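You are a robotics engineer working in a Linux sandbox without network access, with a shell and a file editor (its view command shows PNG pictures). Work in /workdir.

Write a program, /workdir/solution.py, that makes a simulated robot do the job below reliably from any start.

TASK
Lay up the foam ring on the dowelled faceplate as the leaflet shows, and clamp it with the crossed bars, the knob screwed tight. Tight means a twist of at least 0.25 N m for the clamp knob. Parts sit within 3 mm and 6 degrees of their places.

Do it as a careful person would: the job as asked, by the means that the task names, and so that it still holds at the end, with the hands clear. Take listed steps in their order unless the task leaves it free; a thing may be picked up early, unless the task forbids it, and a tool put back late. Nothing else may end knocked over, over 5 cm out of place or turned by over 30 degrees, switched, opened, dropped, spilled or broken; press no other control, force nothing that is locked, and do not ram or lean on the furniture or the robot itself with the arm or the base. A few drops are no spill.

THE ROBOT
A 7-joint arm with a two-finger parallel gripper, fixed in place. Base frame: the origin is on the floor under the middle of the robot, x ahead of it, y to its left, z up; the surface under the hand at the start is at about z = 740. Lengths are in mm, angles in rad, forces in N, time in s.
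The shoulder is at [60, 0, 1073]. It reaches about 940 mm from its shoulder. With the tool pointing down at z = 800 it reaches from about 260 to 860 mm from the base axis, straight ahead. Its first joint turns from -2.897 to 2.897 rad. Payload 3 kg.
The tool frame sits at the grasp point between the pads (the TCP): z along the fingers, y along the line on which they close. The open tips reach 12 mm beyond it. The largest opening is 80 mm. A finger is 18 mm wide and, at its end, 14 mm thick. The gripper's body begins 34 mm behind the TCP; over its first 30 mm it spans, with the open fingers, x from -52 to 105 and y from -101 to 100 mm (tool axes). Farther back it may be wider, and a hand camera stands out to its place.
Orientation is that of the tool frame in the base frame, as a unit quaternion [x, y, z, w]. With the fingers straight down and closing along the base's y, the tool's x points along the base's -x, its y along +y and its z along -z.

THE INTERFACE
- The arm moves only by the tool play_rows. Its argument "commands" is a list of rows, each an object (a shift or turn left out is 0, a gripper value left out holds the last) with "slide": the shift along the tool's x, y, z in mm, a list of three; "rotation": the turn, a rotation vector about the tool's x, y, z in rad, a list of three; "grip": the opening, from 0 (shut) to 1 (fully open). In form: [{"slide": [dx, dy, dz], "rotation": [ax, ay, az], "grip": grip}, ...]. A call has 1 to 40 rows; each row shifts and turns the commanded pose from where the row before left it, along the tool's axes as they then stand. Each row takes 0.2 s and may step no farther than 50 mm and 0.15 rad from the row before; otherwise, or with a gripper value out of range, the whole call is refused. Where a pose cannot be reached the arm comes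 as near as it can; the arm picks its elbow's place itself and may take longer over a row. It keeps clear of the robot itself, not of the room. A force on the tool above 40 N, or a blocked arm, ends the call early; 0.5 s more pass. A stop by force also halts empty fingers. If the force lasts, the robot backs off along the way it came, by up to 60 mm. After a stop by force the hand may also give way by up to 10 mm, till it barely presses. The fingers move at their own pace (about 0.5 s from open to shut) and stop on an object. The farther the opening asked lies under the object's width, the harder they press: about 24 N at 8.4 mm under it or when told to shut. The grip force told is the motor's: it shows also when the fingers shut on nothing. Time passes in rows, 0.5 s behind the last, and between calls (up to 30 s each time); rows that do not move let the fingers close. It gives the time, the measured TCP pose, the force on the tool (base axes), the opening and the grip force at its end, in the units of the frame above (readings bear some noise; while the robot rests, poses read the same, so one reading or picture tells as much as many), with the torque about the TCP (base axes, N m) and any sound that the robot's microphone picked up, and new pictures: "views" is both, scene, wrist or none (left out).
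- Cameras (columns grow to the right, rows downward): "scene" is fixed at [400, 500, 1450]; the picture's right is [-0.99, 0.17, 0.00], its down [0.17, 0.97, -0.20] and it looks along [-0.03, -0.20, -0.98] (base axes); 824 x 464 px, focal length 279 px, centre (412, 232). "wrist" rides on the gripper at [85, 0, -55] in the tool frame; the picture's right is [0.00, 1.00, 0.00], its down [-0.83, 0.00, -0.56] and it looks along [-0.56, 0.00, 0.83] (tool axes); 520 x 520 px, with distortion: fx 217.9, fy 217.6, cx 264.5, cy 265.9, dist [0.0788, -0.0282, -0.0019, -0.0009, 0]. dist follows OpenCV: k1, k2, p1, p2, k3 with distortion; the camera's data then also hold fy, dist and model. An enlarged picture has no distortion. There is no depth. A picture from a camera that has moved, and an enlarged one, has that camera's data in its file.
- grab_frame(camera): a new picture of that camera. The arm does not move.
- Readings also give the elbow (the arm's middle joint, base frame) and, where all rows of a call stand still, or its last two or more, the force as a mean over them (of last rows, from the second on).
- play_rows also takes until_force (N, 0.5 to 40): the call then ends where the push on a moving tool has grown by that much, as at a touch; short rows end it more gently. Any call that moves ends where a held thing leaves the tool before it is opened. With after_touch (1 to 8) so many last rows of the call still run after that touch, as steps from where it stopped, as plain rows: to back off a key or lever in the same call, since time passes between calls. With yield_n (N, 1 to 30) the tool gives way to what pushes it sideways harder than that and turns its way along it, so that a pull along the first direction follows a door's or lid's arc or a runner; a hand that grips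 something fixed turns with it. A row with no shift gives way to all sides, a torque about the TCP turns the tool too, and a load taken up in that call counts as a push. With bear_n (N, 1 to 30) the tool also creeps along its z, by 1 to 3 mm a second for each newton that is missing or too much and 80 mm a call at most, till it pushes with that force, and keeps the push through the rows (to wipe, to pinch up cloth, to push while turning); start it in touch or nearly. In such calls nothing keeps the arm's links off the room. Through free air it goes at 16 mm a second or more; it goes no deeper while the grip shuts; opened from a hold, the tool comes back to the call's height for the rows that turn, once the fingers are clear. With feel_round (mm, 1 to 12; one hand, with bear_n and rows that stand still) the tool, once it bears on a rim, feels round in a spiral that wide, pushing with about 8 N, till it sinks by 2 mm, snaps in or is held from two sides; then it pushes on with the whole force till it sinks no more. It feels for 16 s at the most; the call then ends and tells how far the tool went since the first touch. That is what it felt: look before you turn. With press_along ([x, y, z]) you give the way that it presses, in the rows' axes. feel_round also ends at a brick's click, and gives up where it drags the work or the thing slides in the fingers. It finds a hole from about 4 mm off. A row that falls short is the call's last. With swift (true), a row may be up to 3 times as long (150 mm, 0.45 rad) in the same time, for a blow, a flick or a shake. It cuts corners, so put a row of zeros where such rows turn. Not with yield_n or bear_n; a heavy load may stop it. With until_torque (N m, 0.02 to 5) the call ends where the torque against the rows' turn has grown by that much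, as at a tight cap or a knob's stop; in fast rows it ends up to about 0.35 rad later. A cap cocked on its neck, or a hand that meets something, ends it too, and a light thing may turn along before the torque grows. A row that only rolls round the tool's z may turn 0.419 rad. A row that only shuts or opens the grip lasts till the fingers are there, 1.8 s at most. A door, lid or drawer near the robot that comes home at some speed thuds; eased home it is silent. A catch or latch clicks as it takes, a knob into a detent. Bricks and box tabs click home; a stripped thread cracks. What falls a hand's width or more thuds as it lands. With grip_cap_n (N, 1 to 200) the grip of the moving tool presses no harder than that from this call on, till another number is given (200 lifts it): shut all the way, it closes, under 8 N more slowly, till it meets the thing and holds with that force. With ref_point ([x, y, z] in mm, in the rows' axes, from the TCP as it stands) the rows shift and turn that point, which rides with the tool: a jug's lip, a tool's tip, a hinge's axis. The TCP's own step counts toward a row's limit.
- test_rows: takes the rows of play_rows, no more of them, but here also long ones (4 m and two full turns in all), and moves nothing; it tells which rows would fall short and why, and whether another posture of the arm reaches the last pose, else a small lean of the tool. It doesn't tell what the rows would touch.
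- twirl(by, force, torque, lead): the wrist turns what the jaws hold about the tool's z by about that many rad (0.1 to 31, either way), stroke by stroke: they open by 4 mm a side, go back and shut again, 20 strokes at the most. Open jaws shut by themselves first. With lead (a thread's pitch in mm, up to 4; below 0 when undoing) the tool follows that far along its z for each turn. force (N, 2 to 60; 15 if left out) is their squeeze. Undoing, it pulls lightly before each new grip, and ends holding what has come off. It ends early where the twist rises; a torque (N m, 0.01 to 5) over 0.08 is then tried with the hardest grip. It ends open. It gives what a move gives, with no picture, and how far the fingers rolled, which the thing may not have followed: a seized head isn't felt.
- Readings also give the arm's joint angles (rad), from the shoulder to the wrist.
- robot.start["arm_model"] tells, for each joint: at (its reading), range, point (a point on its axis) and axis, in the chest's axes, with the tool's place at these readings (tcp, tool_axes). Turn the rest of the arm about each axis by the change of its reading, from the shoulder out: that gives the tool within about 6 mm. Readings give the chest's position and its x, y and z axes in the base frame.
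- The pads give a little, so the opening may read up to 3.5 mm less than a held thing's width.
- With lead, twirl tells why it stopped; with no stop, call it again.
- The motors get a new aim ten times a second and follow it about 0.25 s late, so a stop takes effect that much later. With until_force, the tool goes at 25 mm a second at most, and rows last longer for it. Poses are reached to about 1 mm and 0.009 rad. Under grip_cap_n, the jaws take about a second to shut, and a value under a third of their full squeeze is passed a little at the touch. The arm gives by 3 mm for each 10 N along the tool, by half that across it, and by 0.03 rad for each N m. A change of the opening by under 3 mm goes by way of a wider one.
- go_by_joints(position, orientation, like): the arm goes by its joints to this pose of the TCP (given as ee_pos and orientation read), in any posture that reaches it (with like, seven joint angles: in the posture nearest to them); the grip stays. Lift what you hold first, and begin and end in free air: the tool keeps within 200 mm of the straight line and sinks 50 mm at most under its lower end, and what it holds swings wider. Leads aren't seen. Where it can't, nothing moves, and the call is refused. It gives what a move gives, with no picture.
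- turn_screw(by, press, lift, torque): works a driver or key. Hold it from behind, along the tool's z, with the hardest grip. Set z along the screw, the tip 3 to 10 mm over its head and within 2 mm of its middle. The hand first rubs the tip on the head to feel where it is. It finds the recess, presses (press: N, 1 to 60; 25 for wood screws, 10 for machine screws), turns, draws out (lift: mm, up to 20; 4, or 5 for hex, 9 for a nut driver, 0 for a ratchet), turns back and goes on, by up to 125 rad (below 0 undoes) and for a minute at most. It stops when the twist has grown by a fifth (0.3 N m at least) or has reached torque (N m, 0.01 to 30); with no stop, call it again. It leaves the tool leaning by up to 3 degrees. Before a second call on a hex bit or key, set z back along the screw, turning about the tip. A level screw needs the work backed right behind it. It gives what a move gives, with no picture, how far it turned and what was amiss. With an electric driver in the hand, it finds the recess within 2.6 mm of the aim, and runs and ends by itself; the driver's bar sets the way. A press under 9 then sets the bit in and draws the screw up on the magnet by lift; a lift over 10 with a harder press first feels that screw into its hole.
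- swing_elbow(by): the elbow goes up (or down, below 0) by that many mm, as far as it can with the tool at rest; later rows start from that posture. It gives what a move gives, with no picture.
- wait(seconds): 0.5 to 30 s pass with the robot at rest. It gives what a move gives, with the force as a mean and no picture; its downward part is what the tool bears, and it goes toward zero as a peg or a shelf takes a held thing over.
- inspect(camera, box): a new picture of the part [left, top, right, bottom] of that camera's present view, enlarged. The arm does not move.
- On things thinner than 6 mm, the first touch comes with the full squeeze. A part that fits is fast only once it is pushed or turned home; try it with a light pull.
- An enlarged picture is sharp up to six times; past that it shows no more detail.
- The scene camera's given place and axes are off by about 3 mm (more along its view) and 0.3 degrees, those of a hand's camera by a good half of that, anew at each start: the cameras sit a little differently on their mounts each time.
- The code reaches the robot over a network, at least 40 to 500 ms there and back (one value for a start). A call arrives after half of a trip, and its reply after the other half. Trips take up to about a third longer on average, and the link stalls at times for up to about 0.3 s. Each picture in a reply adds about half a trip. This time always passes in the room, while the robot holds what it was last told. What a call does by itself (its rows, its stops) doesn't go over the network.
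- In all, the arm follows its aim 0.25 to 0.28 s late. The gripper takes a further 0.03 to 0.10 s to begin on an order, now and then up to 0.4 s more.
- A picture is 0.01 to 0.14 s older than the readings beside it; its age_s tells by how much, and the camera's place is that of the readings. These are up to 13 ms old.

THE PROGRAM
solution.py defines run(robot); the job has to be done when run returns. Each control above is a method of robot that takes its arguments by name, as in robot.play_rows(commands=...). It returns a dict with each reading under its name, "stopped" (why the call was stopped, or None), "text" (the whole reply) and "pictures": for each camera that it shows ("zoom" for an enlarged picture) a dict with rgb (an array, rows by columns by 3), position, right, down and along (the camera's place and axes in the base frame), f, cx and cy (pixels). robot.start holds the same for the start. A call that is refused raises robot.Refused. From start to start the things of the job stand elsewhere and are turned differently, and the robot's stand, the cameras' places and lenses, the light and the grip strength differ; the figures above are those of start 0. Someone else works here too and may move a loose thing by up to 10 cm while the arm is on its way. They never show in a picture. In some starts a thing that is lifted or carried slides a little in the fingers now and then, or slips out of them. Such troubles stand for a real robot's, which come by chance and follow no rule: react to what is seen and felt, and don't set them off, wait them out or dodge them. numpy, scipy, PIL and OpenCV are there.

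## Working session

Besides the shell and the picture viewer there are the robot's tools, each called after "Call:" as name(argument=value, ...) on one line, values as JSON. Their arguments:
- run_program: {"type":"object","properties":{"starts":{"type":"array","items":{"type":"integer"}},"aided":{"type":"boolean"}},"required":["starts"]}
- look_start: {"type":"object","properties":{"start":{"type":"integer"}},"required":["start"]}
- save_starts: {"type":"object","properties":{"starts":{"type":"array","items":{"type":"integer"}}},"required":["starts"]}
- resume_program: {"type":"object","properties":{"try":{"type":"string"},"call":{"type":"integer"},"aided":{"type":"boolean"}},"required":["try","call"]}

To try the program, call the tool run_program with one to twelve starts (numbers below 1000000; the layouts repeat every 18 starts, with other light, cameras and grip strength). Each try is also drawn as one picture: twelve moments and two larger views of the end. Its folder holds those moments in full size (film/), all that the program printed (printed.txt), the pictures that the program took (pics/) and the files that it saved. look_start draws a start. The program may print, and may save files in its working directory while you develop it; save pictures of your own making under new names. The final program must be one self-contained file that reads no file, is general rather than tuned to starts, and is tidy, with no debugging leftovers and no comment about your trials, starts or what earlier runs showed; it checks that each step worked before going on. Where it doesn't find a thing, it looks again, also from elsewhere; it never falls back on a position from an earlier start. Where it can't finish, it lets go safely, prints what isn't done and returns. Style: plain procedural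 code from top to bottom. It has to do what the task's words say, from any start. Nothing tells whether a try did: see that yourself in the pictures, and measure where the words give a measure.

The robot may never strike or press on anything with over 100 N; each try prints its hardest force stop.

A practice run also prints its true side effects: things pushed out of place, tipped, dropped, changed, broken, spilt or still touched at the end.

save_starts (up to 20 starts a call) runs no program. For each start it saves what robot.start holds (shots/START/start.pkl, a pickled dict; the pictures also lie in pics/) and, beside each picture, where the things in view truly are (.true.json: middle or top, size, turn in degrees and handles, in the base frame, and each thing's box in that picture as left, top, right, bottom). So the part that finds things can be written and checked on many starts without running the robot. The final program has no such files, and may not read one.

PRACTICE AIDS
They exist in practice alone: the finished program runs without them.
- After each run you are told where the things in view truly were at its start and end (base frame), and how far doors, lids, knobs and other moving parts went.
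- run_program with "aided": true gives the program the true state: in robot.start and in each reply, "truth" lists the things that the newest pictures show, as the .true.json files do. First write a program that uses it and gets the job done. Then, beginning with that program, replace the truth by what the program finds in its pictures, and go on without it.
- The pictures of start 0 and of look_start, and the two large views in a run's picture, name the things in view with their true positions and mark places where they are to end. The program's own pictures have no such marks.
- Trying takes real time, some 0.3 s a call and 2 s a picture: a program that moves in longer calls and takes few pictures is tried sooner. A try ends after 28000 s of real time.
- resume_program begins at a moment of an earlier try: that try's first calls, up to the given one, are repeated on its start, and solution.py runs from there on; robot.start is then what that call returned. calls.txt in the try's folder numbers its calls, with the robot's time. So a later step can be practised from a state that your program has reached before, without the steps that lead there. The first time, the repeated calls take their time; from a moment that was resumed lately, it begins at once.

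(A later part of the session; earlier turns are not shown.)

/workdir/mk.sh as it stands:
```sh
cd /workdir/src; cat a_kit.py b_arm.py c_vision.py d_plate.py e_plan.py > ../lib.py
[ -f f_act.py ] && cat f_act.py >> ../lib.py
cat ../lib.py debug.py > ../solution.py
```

```bash
cd /workdir && cat src/f_act.py
```

```text
# ---------------------------------------------------------------- picking up

def creep(target, step, force):
    """Moves slowly to the target, but stops at a touch of that force. Tells whether it got there."""
    return follow([target], step, until_force=force)


def other_readings(part):
    """The poses that would have looked much like the part's own from where it was last seen."""
    kind, where, eye = part['kind'], part['pose'], part['seen_from']
    own = POINTS[kind].mean(0)
    place = apply(where, own)
    poses = [turned_over(eye, where)] if kind == 'knob' else rolled_over(kind, where)
    if not is_plain_upright(kind, where):
        poses += [shifted(where, along_ray(eye, place, place[2] + rise) - place) for rise in (-24, -16, -8, 8, 16, 24)]
        poses.append(flat(*along_ray(eye, place, job['table'] + HEIGHT[kind] + own[2]), yaw_of(where)) @ pose(-own))
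    return poses


def look_closely(part):
    """Measures the part from where the hand is. If it is no longer there, looks round for it."""
    kind = part['kind']
    view = take_view(surroundings(kind, part['pose'], 25))
    view['solids'] = solids_near(middle(kind, part['pose']), part)
    others = [fit_lying(view, kind, guess, (9,) + SPANS) for guess in other_readings(part)]
    fits = [(where, met - 0.03) for where, met in others if could_rest(kind, where)]
    where, met = max(fits + [fit_lying(view, kind, part['pose'])], key=lambda fit: fit[1])
    if met > 0.55 and looks_right(view, kind, colour_map(view, kind, job['grey']), where, 0.5):
        part.update(pose=where, seen_from=eye_of(view))
        return True
    distrust(part)
    return False


def distrust(part):
    """Takes the part's pose for a mistake and looks for the part again."""
    forget(part)
    job['mirages'].append(part['pose'])
    search_near(middle(part['kind'], part['pose']))


def search_near(place):
    update_parts(look_over(place, 330), place, 280)


def hover_over(part, tool, opening):
    """Goes to just above this pose and measures the part. Tells whether it lies where it was thought to."""
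    before = part['pose']
    if not go_to(backed(tool, HOVER), opening=opening):
        part['failures'] += 1
        return False
    return look_closely(part) and apart(part['kind'], before, part['pose']) < 3


def slide(part, shift, tool):
    """Draws the part along the table under the light touch of the shut fingers."""
    if not hover_over(part, tool, 0):
        return
    if creep(raised(tool, 5), 4.0, 4) and not creep(raised(tool, -5), 1.0, 3):
        pressed = raised(job['aim'], -1.0)
        follow([pressed, shifted(pressed, shift)], 3.5, until_force=14)
    follow([raised(tool_now(), HOVER)])
    part['pose'] = shifted(part['pose'], (tool_now()[:3, 3] - tool[:3, 3]) * (1, 1, 0))
    search_near(middle(part['kind'], part['pose']))


def slide_free(part):
    """Slides the part toward where it can be picked. Tells whether there was a way to try."""
    plan = plan_slide(part)
    if plan is not None:
        slide(part, *plan)
    return plan is not None


def descend(tool):
    return creep(backed(tool, 22), 4.0, 6) and creep(backed(tool, 3), 3.0, 6) and creep(tool, 1.5, 6)


def is_holding(kind):
    return abs(job['reading']['opening'] - grip_width(kind)) < 4.5 and not has_slipped()


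def first_hold(part, tool):
    """How the part sits in the fingers while it still lies there. Notes by how much fit_held misjudges its distance."""
    kind, now = part['kind'], inverse(tool_now())
    held = shifted(now @ part['pose'], (0, -apply(now, tool[:3, 3])[1], 0))
    view, job['misjudged'] = take_view(), np.zeros(3)
    where, met = fit_shape(view, kind, tool_now() @ held, (1.5, 1.5, 0, 0, 0, 0.03), (2, 1.2, 0.8, 0.6))
    lies_flat = met > 0.7 and tilt_of(kind, where) < 0.01
    held = now @ where if lies_flat else held
    job['first_seen'] = middle(kind, inverse(view['camera']) @ tool_now() @ held)
    seen = fit_held(view, kind, held) if lies_flat and kind not in ROUNDS else None
    if seen is not None and apart(kind, seen, held) < 6:
        job['misjudged'] = middle(kind, seen) - middle(kind, held)
    return held


def pick(part, grasp):
    """Takes up the part. Gives its pose in the tool's frame, or None."""
    kind, opening = part['kind'], grip_width(part['kind']) + APPROACH_GAP
    if not hover_over(part, part['pose'] @ grasp, opening):
        return None
    tool = part['pose'] @ grasp
    if descend(tool):
        set_grip(0)
        if is_holding(kind):
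            forget(part)
            job['carried'] = (part, inverse(grasp))
            return first_hold(part, tool)
        set_grip(opening)
    else:
        job['blocked'].append(tool)
    part['failures'] += 0.5
    follow([backed(tool_now(), HOVER)])
    search_near(middle(kind, part['pose']))
    return None


def let_go(kind):
    job['carried'] = None
    set_grip(grip_width(kind) + RELEASE_GAP)
    follow([raised(job['aim'], 20)], 10.0)
    follow([raised(job['aim'], 45)] * 3)


def set_down(kind, tools):
    """Sets the held part on the table, in the first of these poses that the tool reaches. Gives where it let go."""
    for tool in tools:
        if go_to(raised(tool, HOVER), hanging=HEIGHT[kind]):
            if creep(raised(tool, 8), 4.0, 4):
                creep(raised(tool, -4), 1.0, 3)
            break
        if not is_holding(kind):
            break
    tool = tool_now()
    let_go(kind)
    return tool


def stand_up(part):
    """Stands a toppled round part up, or lays it where there is room for that. Tells whether there was a way to try."""
    kind, spots = part['kind'], free_spots(part)
    plan = plan_righting(part, part['pose'], spots) or plan_moving(part, spots)
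    held = None if plan is None else pick(part, plan[0])
    if held is not None:
        part['pose'] = set_down(kind, [plan[1], part['pose'] @ plan[0]]) @ held
        job['parts'].append(part)
        search_near(middle(kind, part['pose']))
    return plan is not None


def tip_over(part):
    """Tips a segment or bar from its edge onto its bottom. Tells whether there was a way to try."""
    plan = plan_tipping(part, part['pose'])
    if plan is not None and hover_over(part, plan[0], TIPPING_OPENING):
        if creep(plan[0], 4.0, 4):
            creep(shifted(*plan), 4.0, 10)
        follow([raised(tool_now(), HOVER)])
        forget(part)
        search_near(middle(part['kind'], part['pose']))
    return plan is not None


def turn_over(part):
    """Turns a bar end over end, letting it swivel between the pads. Tells whether there was a way to try."""
    plan = plan_turning_over(part, part['pose'])
    if plan is not None and pick(part, plan[0]) is not None:
        path = plan[1]
        if go_to(raised(path[0], 25), hanging=2 * BAR_HALF_LENGTH):
            creep(raised(path[0], -4), 2.0, 3)
            follow(path[1:], 5.0, until_force=25)
        place = tool_now()[:3, 3]
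        let_go(part['kind'])
        search_near(place)
    return plan is not None


def put_right(part):
    """Works at bringing a toppled part upright. Tells whether there was a way to try."""
    kind, where = part['kind'], part['pose']
    if not is_toppled(kind, where):
        return False
    return (stand_up if kind in ROUNDS else turn_over if is_upside_down(kind, where) else tip_over)(part)


# ---------------------------------------------------------------- laying on

def entry_height(kind):
    """How far above its seat the part is when its hole meets the pin's tip."""
    depth = HEIGHT[kind] / 2 if kind == 'blue' else HEIGHT[kind]
    return (DOWEL_HEIGHT if kind in SEGMENTS else STUD_HEIGHT) + depth - SEAT[kind]


def release_height(kind, tool):
    """How far above its seat the part is let go: the hand cannot pass the stud, nor the knob the thread."""
    points = stack_points()
    for height in np.arange(THREAD_RUN if kind == 'knob' else 0.5, entry_height(kind)):
        if hand_clearance(raised(tool, height), grip_width(kind) + RELEASE_GAP, points) > 2:
            return height
    return entry_height(kind)


def slid_poses(kind, held):
    """The poses that the part may have slid to between the pads."""
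    for along, down, pitch in itertools.product(range(-16, 17, 4), (-4, 0, 4, 8, 12), (0, -0.1, 0.1, -0.22, 0.22)):
        if kind in SEGMENTS:
            yield pose((0, 0, down), (0, pitch, 0)) @ held @ flat(0, 0, 0, along / 85)
        else:
            yield pose((along, 0, down), (0, pitch, 0)) @ held


def steadied(view, where):
    """A held round part's size tells its distance poorly: it moves along the line of sight about as far as across."""
    sight, moved = where[:3, 3] - eye_of(view), where[:3, 3] - apply(view['camera'], job['first_seen'])
    sight /= np.linalg.norm(sight)
    along, across = moved @ sight, np.linalg.norm(np.cross(moved, sight))
    return shifted(where, (np.clip(along, -1.4 * across, 1.4 * across) - along) * sight)


def fit_held(view, kind, held):
    """How the part sits in the fingers, or None if the picture doesn't show it there."""
    tool, view = shifted(tool_now(), tool_now()[:3, :3] @ job['misjudged']), dict(view, solids=[])
    leeway, spans = (2, 2, 1, 0.02, 0.02, 0.03), FINE_SPANS + (0.6,)
    where, met = fit_shape(view, kind, tool @ held, leeway, spans)
    if met < 0.8 or apart(kind, where, tool @ held) > 4:
        rough = [fit_shape(view, kind, tool @ slid, (3, 3, 3, 0.05, 0.05, 0.05), (3, 1.5))
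                 for slid in slid_poses(kind, held)]
        for guess, _ in sorted(rough, key=lambda fit: -fit[1])[:8]:
            other, other_met = fit_shape(view, kind, guess, leeway, spans[1:])
            if other_met > met + 0.02:
                where, met = other, other_met
    if met < 0.6:
        return None
    return inverse(tool) @ (steadied(view, where) if kind in ROUNDS else where)


def plate_in_place(view):
    """Tells whether the picture shows the plate where it is held to be, and follows a slight shift."""
    where, met = fit_shape(view, 'plate', job['plate'], (3, 3, 0, 0, 0, 0.03), FINE_SPANS)
    if met > 0.55 and apart('plate', where, job['plate']) > 1.2:
        job['plate'] = where
    return met > 0.4


def tool_at_seat(seat, held):
    return job['plate'] @ seat @ inverse(held)


def line_up(kind, tool, held):
    """Brings the held part's middle just over its pins, by short steps that each correct the last."""
    point = middle(kind, held)
    for height in (9, 5, 3, 2.2, 1.6, 2.2, 1.6, 2.2):
        if not creep(raised(tool, entry_height(kind) + height), 3.0, 5):
            return False
        if height < 4 and np.linalg.norm((apply(tool_now(), point) - apply(tool, point))[:2]) < 0.45:
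            break
    return True


def lower_onto_pins(kind, tool, outward, nudge):
    """Lowers the held part over its pins, feeling round where it sticks. Tells whether it may now be let go."""
    entry, end = tool[2, 3] + entry_height(kind), tool[2, 3] + release_height(kind, tool)
    sides = [shifted(tool, nudge * direction(yaw_of(tool) + quarter * np.pi / 2)) for quarter in (0, 2, 1, 3)]
    for way in [tool] + sides:
        if way is not tool:
            follow([raised(job['aim'], 2), at_height(way, job['aim'][2, 3] + 2)], 2.0)
        if tool_now()[2, 3] > entry - 4:
            creep(at_height(way, entry - 6), 1.5, 4)
        if tool_now()[2, 3] < entry - 4 and is_holding(kind):
            creep(at_height(shifted(way, outward), end), 2.0, 6)
        if tool_now()[2, 3] < end + 3 or not is_holding(kind):
            break
    return tool_now()[2, 3] < end + 3 and is_holding(kind)


def stands_on_stud(held):
    """Tells whether the held knob is seen upright on the stud, so that the jaws may open."""
    held = fit_held(take_view(), 'knob', held)
    if held is None:
        return False
    where = inverse(job['plate']) @ tool_now() @ held
    return lean_of(where) < 0.08 and np.linalg.norm(where[:2, 3]) < 3.0


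def turn_knob():
    """Turns the knob down its thread. Tells whether the twist rose to the torque asked for."""
    for _ in range(6):
        reply = job['robot'].twirl(by=25, force=15, torque=KNOB_TORQUE, lead=THREAD_PITCH)
        note(reply)
        if reply['stopped']:
            return 'torque' in reply['stopped']
    return False


def reach_knob(seat):
    """Brings the open fingers round the knob that stands on the stud. Tells whether that worked."""
    view = take_view(surroundings('knob', job['plate'] @ seat, 30))
    fits = [fit_shape(view, 'knob', raised(job['plate'] @ seat, z), (1, 1, 3, 0, 0, 0)) for z in range(0, 17, 4)]
    where, met = max(fits, key=lambda fit: fit[1])
    tool = tool_down(where[:3, 3] + GRASP_HEIGHT['knob'] * UP, polar(where[:3, 3])[1] + np.mean(YAW_RANGE))
    return met > 0.55 and go_to(raised(tool, HOVER), opening=grip_width('knob') + APPROACH_GAP) and descend(tool)


def screw_tight(seat):
    """Screws the knob down, taking a new grip if need be. Tells whether it is tight and stands on the washer."""
    job['carried'] = None
    for _ in range(3):
        if not is_holding('knob') and not reach_knob(seat):
            return False
        tight = turn_knob()
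        let_go('knob')
        if tight and is_seated('knob', seat):
            return True
    return False


def sits_well(kind, held):
    """Tells whether the part is held so that it can be laid on, and the knob so that it can be turned."""
    if kind == 'knob':
        return np.linalg.norm(apply(held, (0, 0, -14))[:2]) < 2.0 and lean_of(held) < 0.04
    return True


def bring_onto_pins(kind, held, seat):
    """Carries the held part to its seat. Gives how it is held, and whether it is on its pins, ready to be let go."""
    nudges = list(NUDGES)
    for _ in NUDGES:
        above = raised(tool_at_seat(seat, held), entry_height(kind) + (16 if kind in SEGMENTS else 26))
        if not go_to(above, hanging=HEIGHT[kind]) or not is_holding(kind):
            break
        view = take_view()
        measured = fit_held(view, kind, held)
        if measured is None:
            break
        moved, held = apart(kind, measured, held), measured
        view['solids'].append((kind, tool_now() @ held))
        if not plate_in_place(view) or not sits_well(kind, held):
            break
        if moved > 5:
            continue
        outward = (job['plate'] @ seat)[:3, 0] * (kind in SEGMENTS)
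        tool = shifted(tool_at_seat(seat, held), 0.2 * outward)
        if line_up(kind, tool, held) and lower_onto_pins(kind, tool, 0.8 * outward, nudges.pop(0)):
            if kind != 'knob' or stands_on_stud(held):
                return held, True
        if not is_holding(kind):
            break
        follow([at_height(job['aim'], above[2, 3])], 10.0)
    return held, False


def put_back(part, held):
    set_down(part['kind'], [part['pose'] @ inverse(held)])


def go_above(tools):
    """Brings the open hand above the first of these poses that it reaches, and gives that pose or None."""
    tools = itertools.islice(tools, 3)
    return next((tool for tool in tools if go_to(at_height(tool, travel_height(0)), opening=80)), None)


def pull_outward(kind, where, along, aside, points):
    """Hooks a finger behind the segment and pulls it outward, and that far aside. Tells whether there was a way."""
    shift = 11 * direction(yaw_of(where) + aside)
    tool = go_above(hook_poses(kind, where, along, shift, points))
    if tool is not None:
        if creep(raised(tool, 20), 4.0, 4) and creep(tool, 2.0, 4):
            creep(shifted(tool, shift), 0.6, 3)
            follow([tool] * 2, 3.0)
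        follow([at_height(tool, travel_height(0))] * 3)
    return tool is not None


def drag_outward(where, aside, points):
    """Presses a fingertip on the segment and draws it outward, and that far aside."""
    shift = 9 * direction(yaw_of(where) + aside)
    tool = go_above(fingertip_poses(where, shift, points))
    if tool is not None:
        creep(raised(tool, 30), 4.0, 4)
        creep(raised(tool, -6), 1.5, 8)
        pressed = raised(job['aim'], -4.5)
        follow([pressed, shifted(pressed, shift), shifted(pressed, shift + 8 * UP)], 1.5)
        follow([at_height(tool, travel_height(0))] * 3)


def settle(kind, seat):
    """Frees a segment that hangs on a neighbour's edge, using the play on the dowels. Tells whether it then sits."""
    neighbours = [(job['plate'] @ other, np.sign(yaw_of(inverse(seat) @ other)))
                  for name, other in job['placed'] if name == kind and angle_between(seat, other) < 2]
    hung = raised(job['plate'] @ seat, HEIGHT[kind] - 3)
    for along, aside in 2 * FREEING_ROUNDS:
        for where, side in neighbours:
            others = np.vstack([everything_but(None), apply(hung, POINTS[kind])])
            others = others[solid_distance(kind, where, others) > 0.5]
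            if not (along and pull_outward(kind, where, -along * side, aside * side, others)):
                drag_outward(where, aside * side, others)
        away = -aside * sum(side for _, side in neighbours)
        if not (along and pull_outward(kind, hung, 0.0, away, everything_but(None))):
            drag_outward(job['plate'] @ seat, away, everything_but(None))
        if is_seated(kind, seat):
            return True
    return False


def seen_on_seat(kind, seat):
    view = take_view()
    plate_in_place(dict(view, solids=view['solids'] + [(kind, job['plate'] @ seat)]))
    where, met = fit_shape(view, kind, job['plate'] @ seat, (0.7, 0.7, 2, 0.015, 0.015, 0.015), FINE_SPANS)
    off = np.linalg.norm(middle(kind, where) - middle(kind, job['plate'] @ seat))
    return met > (0.55 if kind in ROUNDS else 0.72) and off < 3.0 and apart(kind, where, job['plate'] @ seat) < 5


def is_seated(kind, seat):
    """Tells whether the part is seen on its seat, from where the hand is or else from elsewhere."""
    if seen_on_seat(kind, seat):
        return True
    for stand in CHECK_STANDS:
        go_to(plate_stand(job['plate'], *stand), opening=80)
        if seen_on_seat(kind, seat):
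            return True
    return False


def finish_seating(kind, seat):
    """Leaves the part that is on its pins in its final place. Tells whether that worked."""
    if kind == 'knob':
        return screw_tight(seat)
    return is_seated(kind, seat) or kind in SEGMENTS and settle(kind, seat)


def fetch(kind):
    """Takes up a part of this kind, after sliding one free if need be. Gives (part, its seat, how it is held)."""
    for _ in range(24):
        if kind in missing_kinds():
            survey(lambda: kind not in missing_kinds())
        parts = [part for part in job['parts'] if part['kind'] == kind]
        parts = [part for part in parts if is_over_plate(middle(kind, part['pose']), 0)] or parts
        plans = [plan for plan in ((*plan_pick(part), part) for part in parts) if plan[1] is not None]
        if plans:
            _, grasp, part = max(plans, key=lambda plan: plan[0])
            held = pick(part, grasp)
            if held is not None:
                return part, seat_for(kind, part['pose'], grasp), held
        elif not any(put_right(part) or slide_free(part) for part in parts):
            doubtful = [part for part in parts if not is_plain_upright(kind, part['pose'])]
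            if not doubtful:
                break
            distrust(doubtful[0])
    return None, None, None


def seen_on_pins(kind, seat):
    """Tells whether a part that is no longer in the fingers is seen on its pins."""
    go_to(plate_stand(job['plate'], *CHECK_STANDS[0]), opening=80)
    view = take_view(surroundings('plate', job['plate'], 20))
    heights = np.arange(0, entry_height(kind), 4.0)
    fits = [fit_shape(view, kind, raised(job['plate'] @ seat, z), (1, 1, 3, 0.05, 0.05, 0.02), FINE_SPANS)
            for z in heights]
    return max(met for _, met in fits) > 0.65


def do_step(kind):
    """Lays one part of this kind on the plate. Tells whether it sits there."""
    for _ in range(5):
        part, seat, held = fetch(kind)
        if part is None:
            return False
        held, on_pins = bring_onto_pins(kind, held, seat)
        place = tool_now()[:3, 3]
        if on_pins:
            if kind != 'knob':
                let_go(kind)
        elif is_holding(kind):
            print('Did not go on and is put back:', kind)
            put_back(part, held)
        else:
            print('Slipped out of the fingers:', kind)
            let_go(kind)
            on_pins = seen_on_pins(kind, seat)
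        if on_pins and finish_seating(kind, seat):
            job['placed'].append((kind, seat))
            return True
        if on_pins and seen_on_pins(kind, seat) or not follow_plate():
            return False
        search_near(place)
        search_near(middle(kind, part['pose']))
    return False


def look_round():
    """Finds the plate, the leaflet and the parts. Tells whether the work can begin."""
    if not locate_plate():
        return False
    survey(lambda: job['leaflet'] is not None and not missing_kinds())
    if job['leaflet'] is None:
        return False
    points = apply(inverse(job['leaflet']), everything_but(None))
    low, high = points.min(0), points.max(0) * (0, 1, 0)
    job['stretch'] = cv2.convexHull(apply(job['leaflet'], corners(low, high))[:, :2].astype(np.float32))
    return True


def run(robot):
    job.update(robot=robot, table=TABLE_GUESS, mount=np.eye(4), leaflet=None, stretch=None, parts=[], placed=[],
               mirages=[], blocked=[], carried=None)
    note(robot.start)
    try:
        if look_round():
            while steps_left() and do_step(steps_left()[0]):
                pass
    except robot.Refused as refusal:
        print('A call was refused:', refusal)
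        if job['carried']:
            put_back(*job['carried'])
    follow([at_height(job['aim'], max(job['aim'][2, 3], travel_height(60)))])
    print('Not done: ' + ', '.join(steps_left()) if steps_left() else 'The ring is laid up and clamped tight.')
```

```bash
cd /workdir && sh mk.sh; cp lib.py solution.py; python3 lint.py; cmp solution.py final_v4_candidate.py && echo same; wc -l solution.py; grep -n "print(" solution.py; grep -nE "open\(|np\.load|pickle|imwrite|truth" solution.py; cat ev.sh
```

```text
unused []
1885 lines
same
1884 solution.py
1842:            print('Did not go on and is put back:', kind)
1845:            print('Slipped out of the fingers:', kind)
1880:        print('A call was refused:', refusal)
1884:    print('Not done: ' + ', '.join(steps_left()) if steps_left() else 'The ring is laid up and clamped tight.')
for d in "$@"; do echo "== $d $(tail -1 /workdir/runs/$d/printed.txt)"; grep -E "UNTWIST|SLID|DROPPED|MOVING|STAND|FALLEN|FELL|UNSEEN|SETTLE|NONE|NOT SEATED|PUT BACK|GONE|SHORT|HEARD|slide |lower_onto_pins False|do_step .* False" /workdir/runs/$d/log.txt | cut -c1-${W:-170} | head -${N:-14}; done
```

```bash
cd /workdir && cat src/a_kit.py src/b_arm.py
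```

```text
"""Lay up the foam ring on the dowelled faceplate and clamp it, in the leaflet's order.

The hand's camera measures the plate and the parts by fitting their edges. Each part is then measured again from
near, picked up, measured in the fingers, lowered over its pins by touch and checked on its seat. A part that
slips out is looked for and, if it has toppled, stood up again.

Lengths are in mm, angles in rad. A pose is a 4x4 matrix in the base frame. A part's own frame lies in its top
face, z up: at its hole, or for a foam segment at the centre of the ring, with x through the segment's middle.
"""
import contextlib
import itertools

import cv2
import numpy as np
from scipy import ndimage
from scipy.spatial import KDTree
from scipy.spatial.transform import Rotation

# ---------------------------------------------------------------- the kit and the robot

STEPS = ['prop'] + ['green'] * 4 + ['cream'] * 4 + ['pink'] * 4 + ['plain', 'blue', 'washer', 'knob']
SEGMENTS = {'green': (109.0, 30.0), 'cream': (105.0, 15.0), 'pink': (101.0, 30.0)}    # outer radius, holes' degrees
ROUNDS = {'prop': 17.0, 'washer': 16.0, 'knob': 22.0}                                 # outer radius
BARS = ('plain', 'blue')
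HEIGHT = dict(prop=75.0, green=25.0, cream=25.0, pink=25.0, plain=20.0, blue=20.0, washer=10.0, knob=28.0,
              plate=21.0)
SEAT = dict(prop=75.0, green=25.0, cream=50.0, pink=75.0, plain=95.0, blue=95.0, washer=105.0, knob=133.0)
RING_INNER, SEGMENT_HOLE, STUD_HOLE, KNOB_HUB, KNOB_STAR = 63.1, 4.8, 5.8, 11.0, 16.0
BAR_HALF_LENGTH, BAR_HALF_WIDTH, NOTCH_HALF = 100.0, 17.0, 17.9
PLATE_RADIUS, PLATE_HEIGHT, DOWEL_HEIGHT, STUD_HEIGHT = 120.0, 21.0, 90.0, 122.5
LEAFLET_HALF, LEAFLET_SLOPE = 214.0, 0.42
DOWEL_ANGLES = np.radians([quarter + side for quarter in (0, 90, 180, 270) for side in (-15, 15)])
DOWELS = 84.1 * np.c_[np.cos(DOWEL_ANGLES), np.sin(DOWEL_ANGLES)]
GRASP_HEIGHT = dict(prop=-7.0, green=-3.0, cream=-3.0, pink=-3.0, plain=-2.0, blue=-2.0, washer=3.5, knob=-6.0)
PITCHES = (0.0, -0.12, 0.12, -0.25, 0.25, 0.4)
SIDE_PITCHES = (-0.2, -0.3, -0.4, 0.8, 0.88, -0.1, 0.0, 0.7, 0.6, 0.15, 0.3, 0.45)
STEADY = dict(prop=0.22, washer=0.6, knob=0.3)      # tilt from which a part rocks upright by itself
APPROACH_GAP, RELEASE_GAP, HOVER = 13.0, 8.0, 42.0
TIPPING_OPENING, BAR_END_GRASP, PAST_UPRIGHT = 50.0, 82.0, 0.2
NUDGES = (1.0, 2.0, 1.0, 3.0, 4.5)                  # how far a part that sticks is tried to each side, try by try
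# Freeing a segment: how far toward the joint a neighbour is hooked (None: dragged), and how far aside it is drawn.
FREEING_ROUNDS = ((0.22, 0.1), (None, 0.35), (0.4, 0.2), (None, 0.7), (0.22, -0.15), (None, 0.0))
THREAD_PITCH, THREAD_RUN, KNOB_TORQUE = 1.5, 9.5, 0.45

# Hue (degrees) and range of saturation in the plane of log(R/G), log(B/G), against the grey of the table.
COLOURS = dict(green=(-160, 0.18, 2.0), cream=(-70, 0.10, 0.42), pink=(-5, 0.18, 0.9), blue=(135, 0.22, 3.0),
               plain=(-58, 0.30, 1.3), prop=(-58, 0.30, 1.3), plate=(-33, 0.35, 1.5))
# How far to each side of an expected edge the picture is searched, round by round of a fit.
WIDE_SPANS, SPANS, FINE_SPANS = (20, 10, 5, 2, 1), (5, 3, 2, 1.2, 0.8), (3, 2, 1.2, 0.8)

TABLE_GUESS = 740.0
SHOULDER = np.array([60.0, 0.0, 1073.0])
WRIST_NEAR, WRIST_FAR = 222.0, 709.0        # usable distances from the shoulder to the wrist
STRETCH = 7.0                               # how much farther the straight arm still gets
YAW_RANGE = (-1.75, 3.3)                    # usable yaw of the tool against the arm's direction
PLAIN_POSTURE = (-0.2, 0.0, 2.2, 0.0, 1.1, 0.0)     # all joints but the first
CAMERA_PLACE = np.array([85.0, 0.0, -55.0])
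CAMERA_AXES = np.array([[0.0, 1.0, 0.0], [-0.827, 0.0, -0.562], [-0.562, 0.0, 0.827]])
# Where the hand looks at the plate from: the wrist's turn, its pitch, the distance and how far aside.
CHECK_STANDS = ((0.0, 0.3, 215, 0), (2.0, 0.0, 215, 0))
PLATE_STANDS = ((0.0, 0.5, 235, 0), (-1.3, 0.0, 165, 60), (-0.3, 0.0, 165, -70), (0.6, 0.15, 290, 100),
                (1.4, -0.15, 235, -80), (2.0, 0.0, 165, 70), (2.9, 0.0, 175, -40))
UP = np.array([0.0, 0.0, 1.0])

job = {}    # what is known of the arm, the table and the parts


# ---------------------------------------------------------------- poses

def pose(place=(0, 0, 0), turn=(0, 0, 0)):
    matrix = np.eye(4)
    matrix[:3, :3] = cv2.Rodrigues(np.array(turn, float))[0]
    matrix[:3, 3] = place
    return matrix


def flat(x, y, z, yaw=0.0):
    return pose((x, y, z), (0, 0, yaw))


def tool_down(place, yaw, pitch=0.0):
    """Fingers down, the camera behind them as seen along yaw; a positive pitch swings the tips backward."""
    return flat(*place, yaw) @ pose(turn=(0, np.pi + pitch, 0))


def shifted(matrix, shift):
    return pose(shift) @ matrix


def raised(matrix, height):
    return shifted(matrix, (0, 0, height))


def at_height(matrix, z):
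    return raised(matrix, z - matrix[2, 3])


def inverse(matrix):
    return np.linalg.inv(matrix)


def apply(matrix, points):
    return np.asarray(points, float) @ matrix[:3, :3].T + matrix[:3, 3]


def turn_of(matrix):
    return Rotation.from_matrix(matrix[:3, :3]).as_rotvec()


def angle_between(a, b):
    return np.linalg.norm(turn_of(inverse(a) @ b))


def yaw_of(matrix):
    return np.arctan2(matrix[1, 0], matrix[0, 0])


def lean_of(matrix):
    return np.arccos(min(1.0, abs(matrix[2, 2])))


def backed(tool, distance):
    """The tool drawn back from a grasp, as straight up as the pads' plane allows."""
    way = UP - tool[2, 1] * tool[:3, 1]
    return shifted(tool, distance * way / np.linalg.norm(way))


def direction(angle):
    return np.array([np.cos(angle), np.sin(angle), 0.0])


def polar(place):
    x, y = np.asarray(place[:2]) - SHOULDER[:2]
    return np.hypot(x, y), np.arctan2(y, x)


def lean_and_yaw(tool):
    """Splits the tool's orientation into its lean from straight down and its yaw, unwound as the wrist has it."""
    axis = np.cross(-UP, tool[:3, 2])
    lean = axis / max(np.linalg.norm(axis), 1e-9) * np.arccos(np.clip(-tool[2, 2], -1, 1))
    upright = pose(turn=-lean) @ tool
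    neutral = polar(tool[:3, 3])[1] + np.mean(YAW_RANGE)
    yaw = np.arctan2(-upright[1, 0], -upright[0, 0])
    return lean, neutral + (yaw - neutral + np.pi) % (2 * np.pi) - np.pi


def wrist_turn(tool):
    return lean_and_yaw(tool)[1] - polar(tool[:3, 3])[1]


def wrist_strain(tool):
    return abs(wrist_turn(tool) - np.mean(YAW_RANGE))


def wrist_of(tool):
    """The middle of the wrist, and that of the forearm's end, which stands out beside it."""
    behind = tool[:3, 3] - 207.0 * tool[:3, 2]
    inward = SHOULDER - behind - (SHOULDER - behind) @ tool[:3, 2] * tool[:3, 2]
    x, y, _ = inward @ tool[:3, :3] / np.linalg.norm(inward)
    return apply(tool, [(88 * x, 88 * y, -207), (88 * x - 85 * y, 88 * y + 85 * x, -207)])


def in_reach(tool, spare=0.0):
    return (WRIST_NEAR + spare < np.linalg.norm(wrist_of(tool)[0] - SHOULDER) < WRIST_FAR - spare
            and YAW_RANGE[0] + spare / 100 < wrist_turn(tool) < YAW_RANGE[1] - spare / 100)


# ---------------------------------------------------------------- shapes

def own_middle(kind):
    """The middle of the part's top face, in its own frame."""
    return np.array([0.92 * (SEGMENTS[kind][0] + RING_INNER) / 2 if kind in SEGMENTS else 0.0, 0.0, 0.0])


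def middle(kind, where):
    return apply(where, own_middle(kind))


def beyond_both(a, b):
    """Signed distance from a corner whose two faces lie at the signed distances a and b."""
    return np.hypot(np.maximum(a, 0), np.maximum(b, 0)) + np.minimum(np.maximum(a, b), 0)


def outline_distance(kind, x, y):
    """Signed distance from the part's outline as seen from above, in its own frame."""
    if kind in SEGMENTS:
        radius = np.hypot(x, y)
        a, b = np.maximum(radius - SEGMENTS[kind][0], RING_INNER - radius), (np.abs(y) - x) * np.sqrt(0.5)
    elif kind in BARS:
        a, b = np.abs(x) - BAR_HALF_LENGTH, np.abs(y) - BAR_HALF_WIDTH
    else:
        return np.hypot(x, y) - ROUNDS.get(kind, PLATE_RADIUS)
    return beyond_both(a, b)


def solid_distance(kind, where, points):
    x, y, z = apply(inverse(where), points).T
    return beyond_both(outline_distance(kind, x, y), np.maximum(z, -z - HEIGHT[kind]))


def arc_edge(centre, radius, count, span=np.pi, outward=1, cap=1):
    """Edge samples, one to a row: point, tangent, normal of the side face, normal of the top or bottom face.

    A sample without the last lies on a round side and shows only in outline."""
    angles = np.linspace(-span, span, count, endpoint=span < np.pi)
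    radial = np.c_[np.cos(angles), np.sin(angles), np.zeros(count)]
    return np.c_[centre + radius * radial, np.cross(UP, radial), outward * radial, np.tile(cap * UP, (count, 1))]


def line_edge(start, end, count, side, cap=1):
    tangent = np.subtract(end, start) / np.linalg.norm(np.subtract(end, start))
    return np.c_[np.linspace(start, end, count), np.tile(np.r_[tangent, side, cap * UP], (count, 1))]


def hole_edge(centre, radius, cap=1):
    return arc_edge(centre, radius, 20, outward=0, cap=cap)


def side_edges(radius, top, bottom, count):
    sides = [direction(angle) for angle in np.arange(48) * np.pi / 24]
    return [line_edge(radius * side - top * UP, radius * side - bottom * UP, count, side, 0) for side in sides]


def segment_edges(kind):
    outer, holes = SEGMENTS[kind]
    edges = []
    for z, cap in ((0.0, 1), (-HEIGHT[kind], -1)):
        edges += [arc_edge((0, 0, z), outer, 36, 0.74, 1, cap), arc_edge((0, 0, z), RING_INNER, 24, 0.72, -1, cap)]
        for side in (-1, 1):
            along, out = direction(side * np.pi / 4), direction(side * 3 * np.pi / 4)
            origin = z * UP - 0.5 * out
            edges.append(line_edge(origin + (RING_INNER + 3) * along, origin + (outer - 3) * along, 14, out, cap))
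            edges.append(hole_edge(z * UP + np.hypot(*DOWELS[0]) * direction(side * np.radians(holes)),
                                   SEGMENT_HOLE, cap))
    return edges


def bar_edges(kind):
    length, width, notched = BAR_HALF_LENGTH, BAR_HALF_WIDTH, 1 if kind == 'plain' else -1
    edges = []
    for z, cap in ((0.0, 1), (-HEIGHT[kind], -1)):
        floor = -HEIGHT[kind] / 2 if cap == notched else z
        edges.append(hole_edge((0, 0, floor), STUD_HOLE, cap))
        for s in (-1, 1):
            edges += [line_edge((e * 21, s * width, z), (e * 97, s * width, z), 16, (0, s, 0), cap) for e in (-1, 1)]
            edges.append(line_edge((-14, s * width, floor), (14, s * width, floor), 6, (0, s, 0), cap))
            edges.append(line_edge((s * length, -14, z), (s * length, 14, z), 14, (s, 0, 0), cap))
            if cap == notched:
                edges.append(line_edge((s * NOTCH_HALF, -14, z), (s * NOTCH_HALF, 14, z), 10, (-s, 0, 0), cap))
    return edges


def round_edges(kind):
    radius, depth = ROUNDS[kind], KNOB_STAR if kind == 'knob' else HEIGHT[kind]
    hole = 5.3 if kind == 'knob' else STUD_HOLE
    edges = [arc_edge((0, 0, 0), radius, 48), hole_edge((0, 0, 0), hole),
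             arc_edge((0, 0, -depth), radius, 48, cap=-1), hole_edge((0, 0, -HEIGHT[kind]), hole, -1)]
    if kind == 'knob':
        edges.append(arc_edge((0, 0, -HEIGHT[kind]), KNOB_HUB, 32, outward=0, cap=-1))
        edges += side_edges(radius - 0.5, 3, depth - 3, 6) + side_edges(KNOB_HUB, depth + 3, HEIGHT[kind] - 2, 5)
    if kind == 'prop':
        edges += side_edges(radius, 4, depth - 4, 14)
    return edges


EDGES = {kind: np.vstack(segment_edges(kind)) for kind in SEGMENTS}
EDGES.update({kind: np.vstack(bar_edges(kind)) for kind in BARS})
EDGES.update({kind: np.vstack(round_edges(kind)) for kind in ROUNDS})
EDGES['rim'] = arc_edge((0, 0, 0), PLATE_RADIUS, 90)
EDGES['tips'] = np.vstack([arc_edge((x, y, DOWEL_HEIGHT), 2.1, 12) for x, y in DOWELS])
EDGES['plate'] = np.vstack([EDGES['rim'], EDGES['tips'], arc_edge((0, 0, STUD_HEIGHT), 4.0, 16)])


def face_points(kind):
    """Points all over the part's top face and along its edges."""
    x, y = np.mgrid[-120:121:8, -120:121:8].reshape(2, -1)
    inside = outline_distance(kind, x, y) < 0
    return np.vstack([np.c_[x, y, 0 * x][inside], EDGES[kind][:, :3]])


POINTS = {kind: face_points(kind) for kind in EDGES if kind in HEIGHT}
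PINS = [(x, y, 4.0, DOWEL_HEIGHT) for x, y in DOWELS] + [(0.0, 0.0, 5.0, STUD_HEIGHT)]
POINTS['plate'] = np.vstack([face_points('rim')] + [arc_edge((x, y, z), radius, 8)[:, :3] for x, y, radius, top in PINS
                                                     for z in np.linspace(10, top, 12)])
POINTS['leaflet'] = np.array([(LEAFLET_SLOPE * up, side, up) for up in range(0, 290, 10)
                              for side in np.linspace(-LEAFLET_HALF - 10, LEAFLET_HALF + 10, 45)])

# Boxes round the hand, in the tool's frame: body, its swell, the box at its back, camera, bracket, wrist.
HAND_BOXES = [((-22, -103, -100), (22, 103, -34)), ((-32, -70, -100), (32, 70, -50)), ((-53, -35, -100), (0, 35, -55)),
              ((72, -16, -80), (108, 16, -40)), ((0, -8, -100), (85, 8, -66)), ((-65, -90, -190), (65, 90, -105))]


def finger_boxes(opening):
    boxes = []
    for inner, outer, near, far in ((0, 14, -8, 12), (4, 21, -21, -8), (4, 27, -34, -21)):
        inner, outer = inner + opening / 2, outer + opening / 2
        boxes += [((-9, inner, near), (9, outer, far)), ((-9, -outer, near), (9, -inner, far))]
    return boxes


def corners(low, high):
    return np.array(list(itertools.product(*zip(low, high))), float)


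HAND_CORNERS = np.vstack([corners(*box) for box in HAND_BOXES])


# ---------------------------------------------------------------- what lies where

def apart(kind, a, b):
    """The farthest that a point of the part lies apart in these two poses."""
    points = np.array([(0, 0, 0), (0, 0, -HEIGHT[kind])]) if kind in ROUNDS else EDGES[kind][::7, :3]
    return np.linalg.norm(apply(a, points) - apply(b, points), axis=1).max()


def tilt_of(kind, where):
    """How far the part is from upright; all but the knob and the bars are alike both ways up."""
    return np.arccos(np.clip(where[2, 2], -1, 1)) if kind in BARS + ('knob',) else lean_of(where)


def is_toppled(kind, where):
    return tilt_of(kind, where) > (0.3 if kind in ROUNDS else 0.7)


def is_upside_down(kind, where):
    return tilt_of(kind, where) > 2.2


def above_table(kind, where):
    return apply(where, POINTS[kind])[:, 2].min() - job['table']


def is_plain_upright(kind, where):
    return tilt_of(kind, where) < 0.01 and above_table(kind, where) < 1


def is_over_plate(place, margin):
    return np.linalg.norm(place[:2] - job['plate'][:2, 3]) < PLATE_RADIUS + margin


def placed_parts():
    return [(kind, job['plate'] @ seat) for kind, seat in job['placed']]


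def solids_near(place, but=None):
    """The plate, the parts on it and the loose parts round this place, as (kind, pose)."""
    solids = [(part['kind'], part['pose']) for part in job['parts'] if part is not but]
    solids += placed_parts() + [('plate', job['plate'])]
    return [(kind, where) for kind, where in solids if solid_distance(kind, where, [place])[0] < 130]


def steps_left():
    return STEPS[len(job['placed']):]


def kinds_left():
    return list(dict.fromkeys(steps_left()))


def missing_kinds():
    found = [part['kind'] for part in job['parts']]
    return [kind for kind in kinds_left() if found.count(kind) < steps_left().count(kind)]


def is_lost(kind):
    """Tells whether the part that is due has been found once and is now missing."""
    return job['stretch'] is not None and kind == steps_left()[0] and kind in missing_kinds()


def forget(part):
    job['parts'] = [other for other in job['parts'] if other is not part]


def within_table(place):
    """How far the place lies inside the stretch of the table over which the kit was laid out."""
    return cv2.pointPolygonTest(job['stretch'], tuple(place[:2]), True)


# ---------------------------------------------------------------- the arm

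def tool_now():
    reading = job['reading']
    return pose(reading['ee_pos'], Rotation.from_quat(reading['orientation']).as_rotvec())


def is_at(aim, slack):
    return np.linalg.norm(tool_now()[:3, 3] - aim[:3, 3]) < slack and angle_between(tool_now(), aim) < slack / 200


def has_slipped():
    return 'left the tool' in (job['reading']['stopped'] or '')


def note(reading, aim=None, trust=0.0):
    """Takes in a reply and tells whether the arm got to the aim.

    The arm wanders about its aim, more so in fast moves. The pose from which the next rows count is therefore moved
    toward the measured one only by the share trust."""
    job['reading'] = reading
    expected = aim is not None and not reading['stopped']
    if expected and not is_at(aim, 5):
        job['reading'] = job['robot'].wait(seconds=1.5)
    arrived = expected and is_at(aim, 11)
    job['aim'] = tool_now()
    if arrived:
        job['aim'] = shifted(job['aim'], (1 - trust) * (aim[:3, 3] - job['aim'][:3, 3]))
    return arrived


def rows_between(start, end, step):
    turn = turn_of(inverse(start) @ end)
    shift = end[:3, 3] - start[:3, 3]
    count = int(max(1, np.ceil(np.linalg.norm(shift) / step), np.ceil(np.linalg.norm(turn) / 0.14)))
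    axes = [(start @ pose(turn=turn * i / count))[:3, :3] for i in range(count)]
    return [{'slide': (a.T @ shift / count).tolist(), 'rotation': (turn / count).tolist()} for a in axes]


def follow(path, step=45.0, opening=None, **options):
    """Moves the tool through the poses of the path. Tells whether it got to the last one."""
    rows, aims = [], []
    aim = job['aim']
    for end in path:
        for row in rows_between(aim, end, step):
            aim = aim @ pose(row['slide'], row['rotation'])
            rows.append(row)
            aims.append(aim)
    if opening is not None:
        rows[0]['grip'] = min(opening / 80.0, 1.0)
    for first in range(0, len(rows), 40):
        reply = job['robot'].play_rows(commands=rows[first:first + 40], **options)
        if not note(reply, aims[first:first + 40][-1], 0.5 if step < 4 else 0.15):
            return False
    return True


def set_grip(opening):
    note(job['robot'].play_rows(commands=[{'grip': min(opening / 80.0, 1.0)}]), job['aim'])
    return job['reading']['opening']


def level_path(start, end):
    """Straight from pose to pose, round the zone too near the shoulder, the wrist turning within its range."""
    (lean_a, yaw_a), (lean_b, yaw_b) = lean_and_yaw(start), lean_and_yaw(end)
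    nearest = min(polar(start[:3, 3])[0], polar(end[:3, 3])[0], 360.0)
    count = int(max(1, np.ceil(np.linalg.norm(end[:3, 3] - start[:3, 3]) / 38), np.ceil(abs(yaw_b - yaw_a) / 0.125),
                    np.ceil(np.linalg.norm(lean_b - lean_a) / 0.06)))
    path = []
    for share in np.arange(1, count + 1) / count:
        place = start[:3, 3] + share * (end[:3, 3] - start[:3, 3])
        radius, azimuth = polar(place)
        place = place + max(0.0, nearest - radius) * direction(azimuth)
        lean, yaw = lean_a + share * (lean_b - lean_a), yaw_a + share * (yaw_b - yaw_a)
        path.append(pose(place, lean) @ tool_down((0, 0, 0), yaw))
    return path


def travel_height(hanging=15.0):
    return job['table'] + PLATE_HEIGHT + STUD_HEIGHT + hanging + 25.0


def is_twisted():
    """Tells whether the arm, which picks its elbow's place itself, is winding up toward the stop of a joint."""
    angles = job['reading']['joint angles']
    return abs(angles[2]) > 1.0 or abs(angles[4]) > 2.0


def untwist(lowest):
    """Brings the arm back to its plain posture, the elbow up, with the tool kept well above that height."""
    azimuth = polar(job['aim'][:3, 3])[1]
    home = at_height(tool_down(SHOULDER + 450 * direction(azimuth), azimuth), lowest + 170)
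    if not follow([at_height(job['aim'], home[2, 3])]):
        follow(level_path(job['aim'], home))
    if tool_now()[2, 3] > lowest + 50:
        orientation = Rotation.from_matrix(home[:3, :3]).as_quat()
        with contextlib.suppress(job['robot'].Refused):
            note(job['robot'].go_by_joints(position=home[:3, 3].tolist(), orientation=orientation.tolist(),
                                           like=[float(azimuth), *PLAIN_POSTURE]))


def go_to(target, hanging=15.0, opening=None):
    """Up, across above the stud with what hangs under the tool, and down to the target, where it settles."""
    height = travel_height(hanging)
    if np.linalg.norm(target[:2, 3] - job['aim'][:2, 3]) < 25 and angle_between(job['aim'], target) < 0.3:
        return follow([target] * 3, opening=opening)
    for _ in range(2):
        if job['aim'][2, 3] < height - 5 and not follow([at_height(job['aim'], height)]):
            break
        if is_twisted():
            untwist(height)
        path = level_path(job['aim'], at_height(target, max(height, target[2, 3])))
        if follow(path + [path[-1]] + [target] * 4, opening=opening):
            return True
        if has_slipped() or not is_twisted():
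            break
    return False
```

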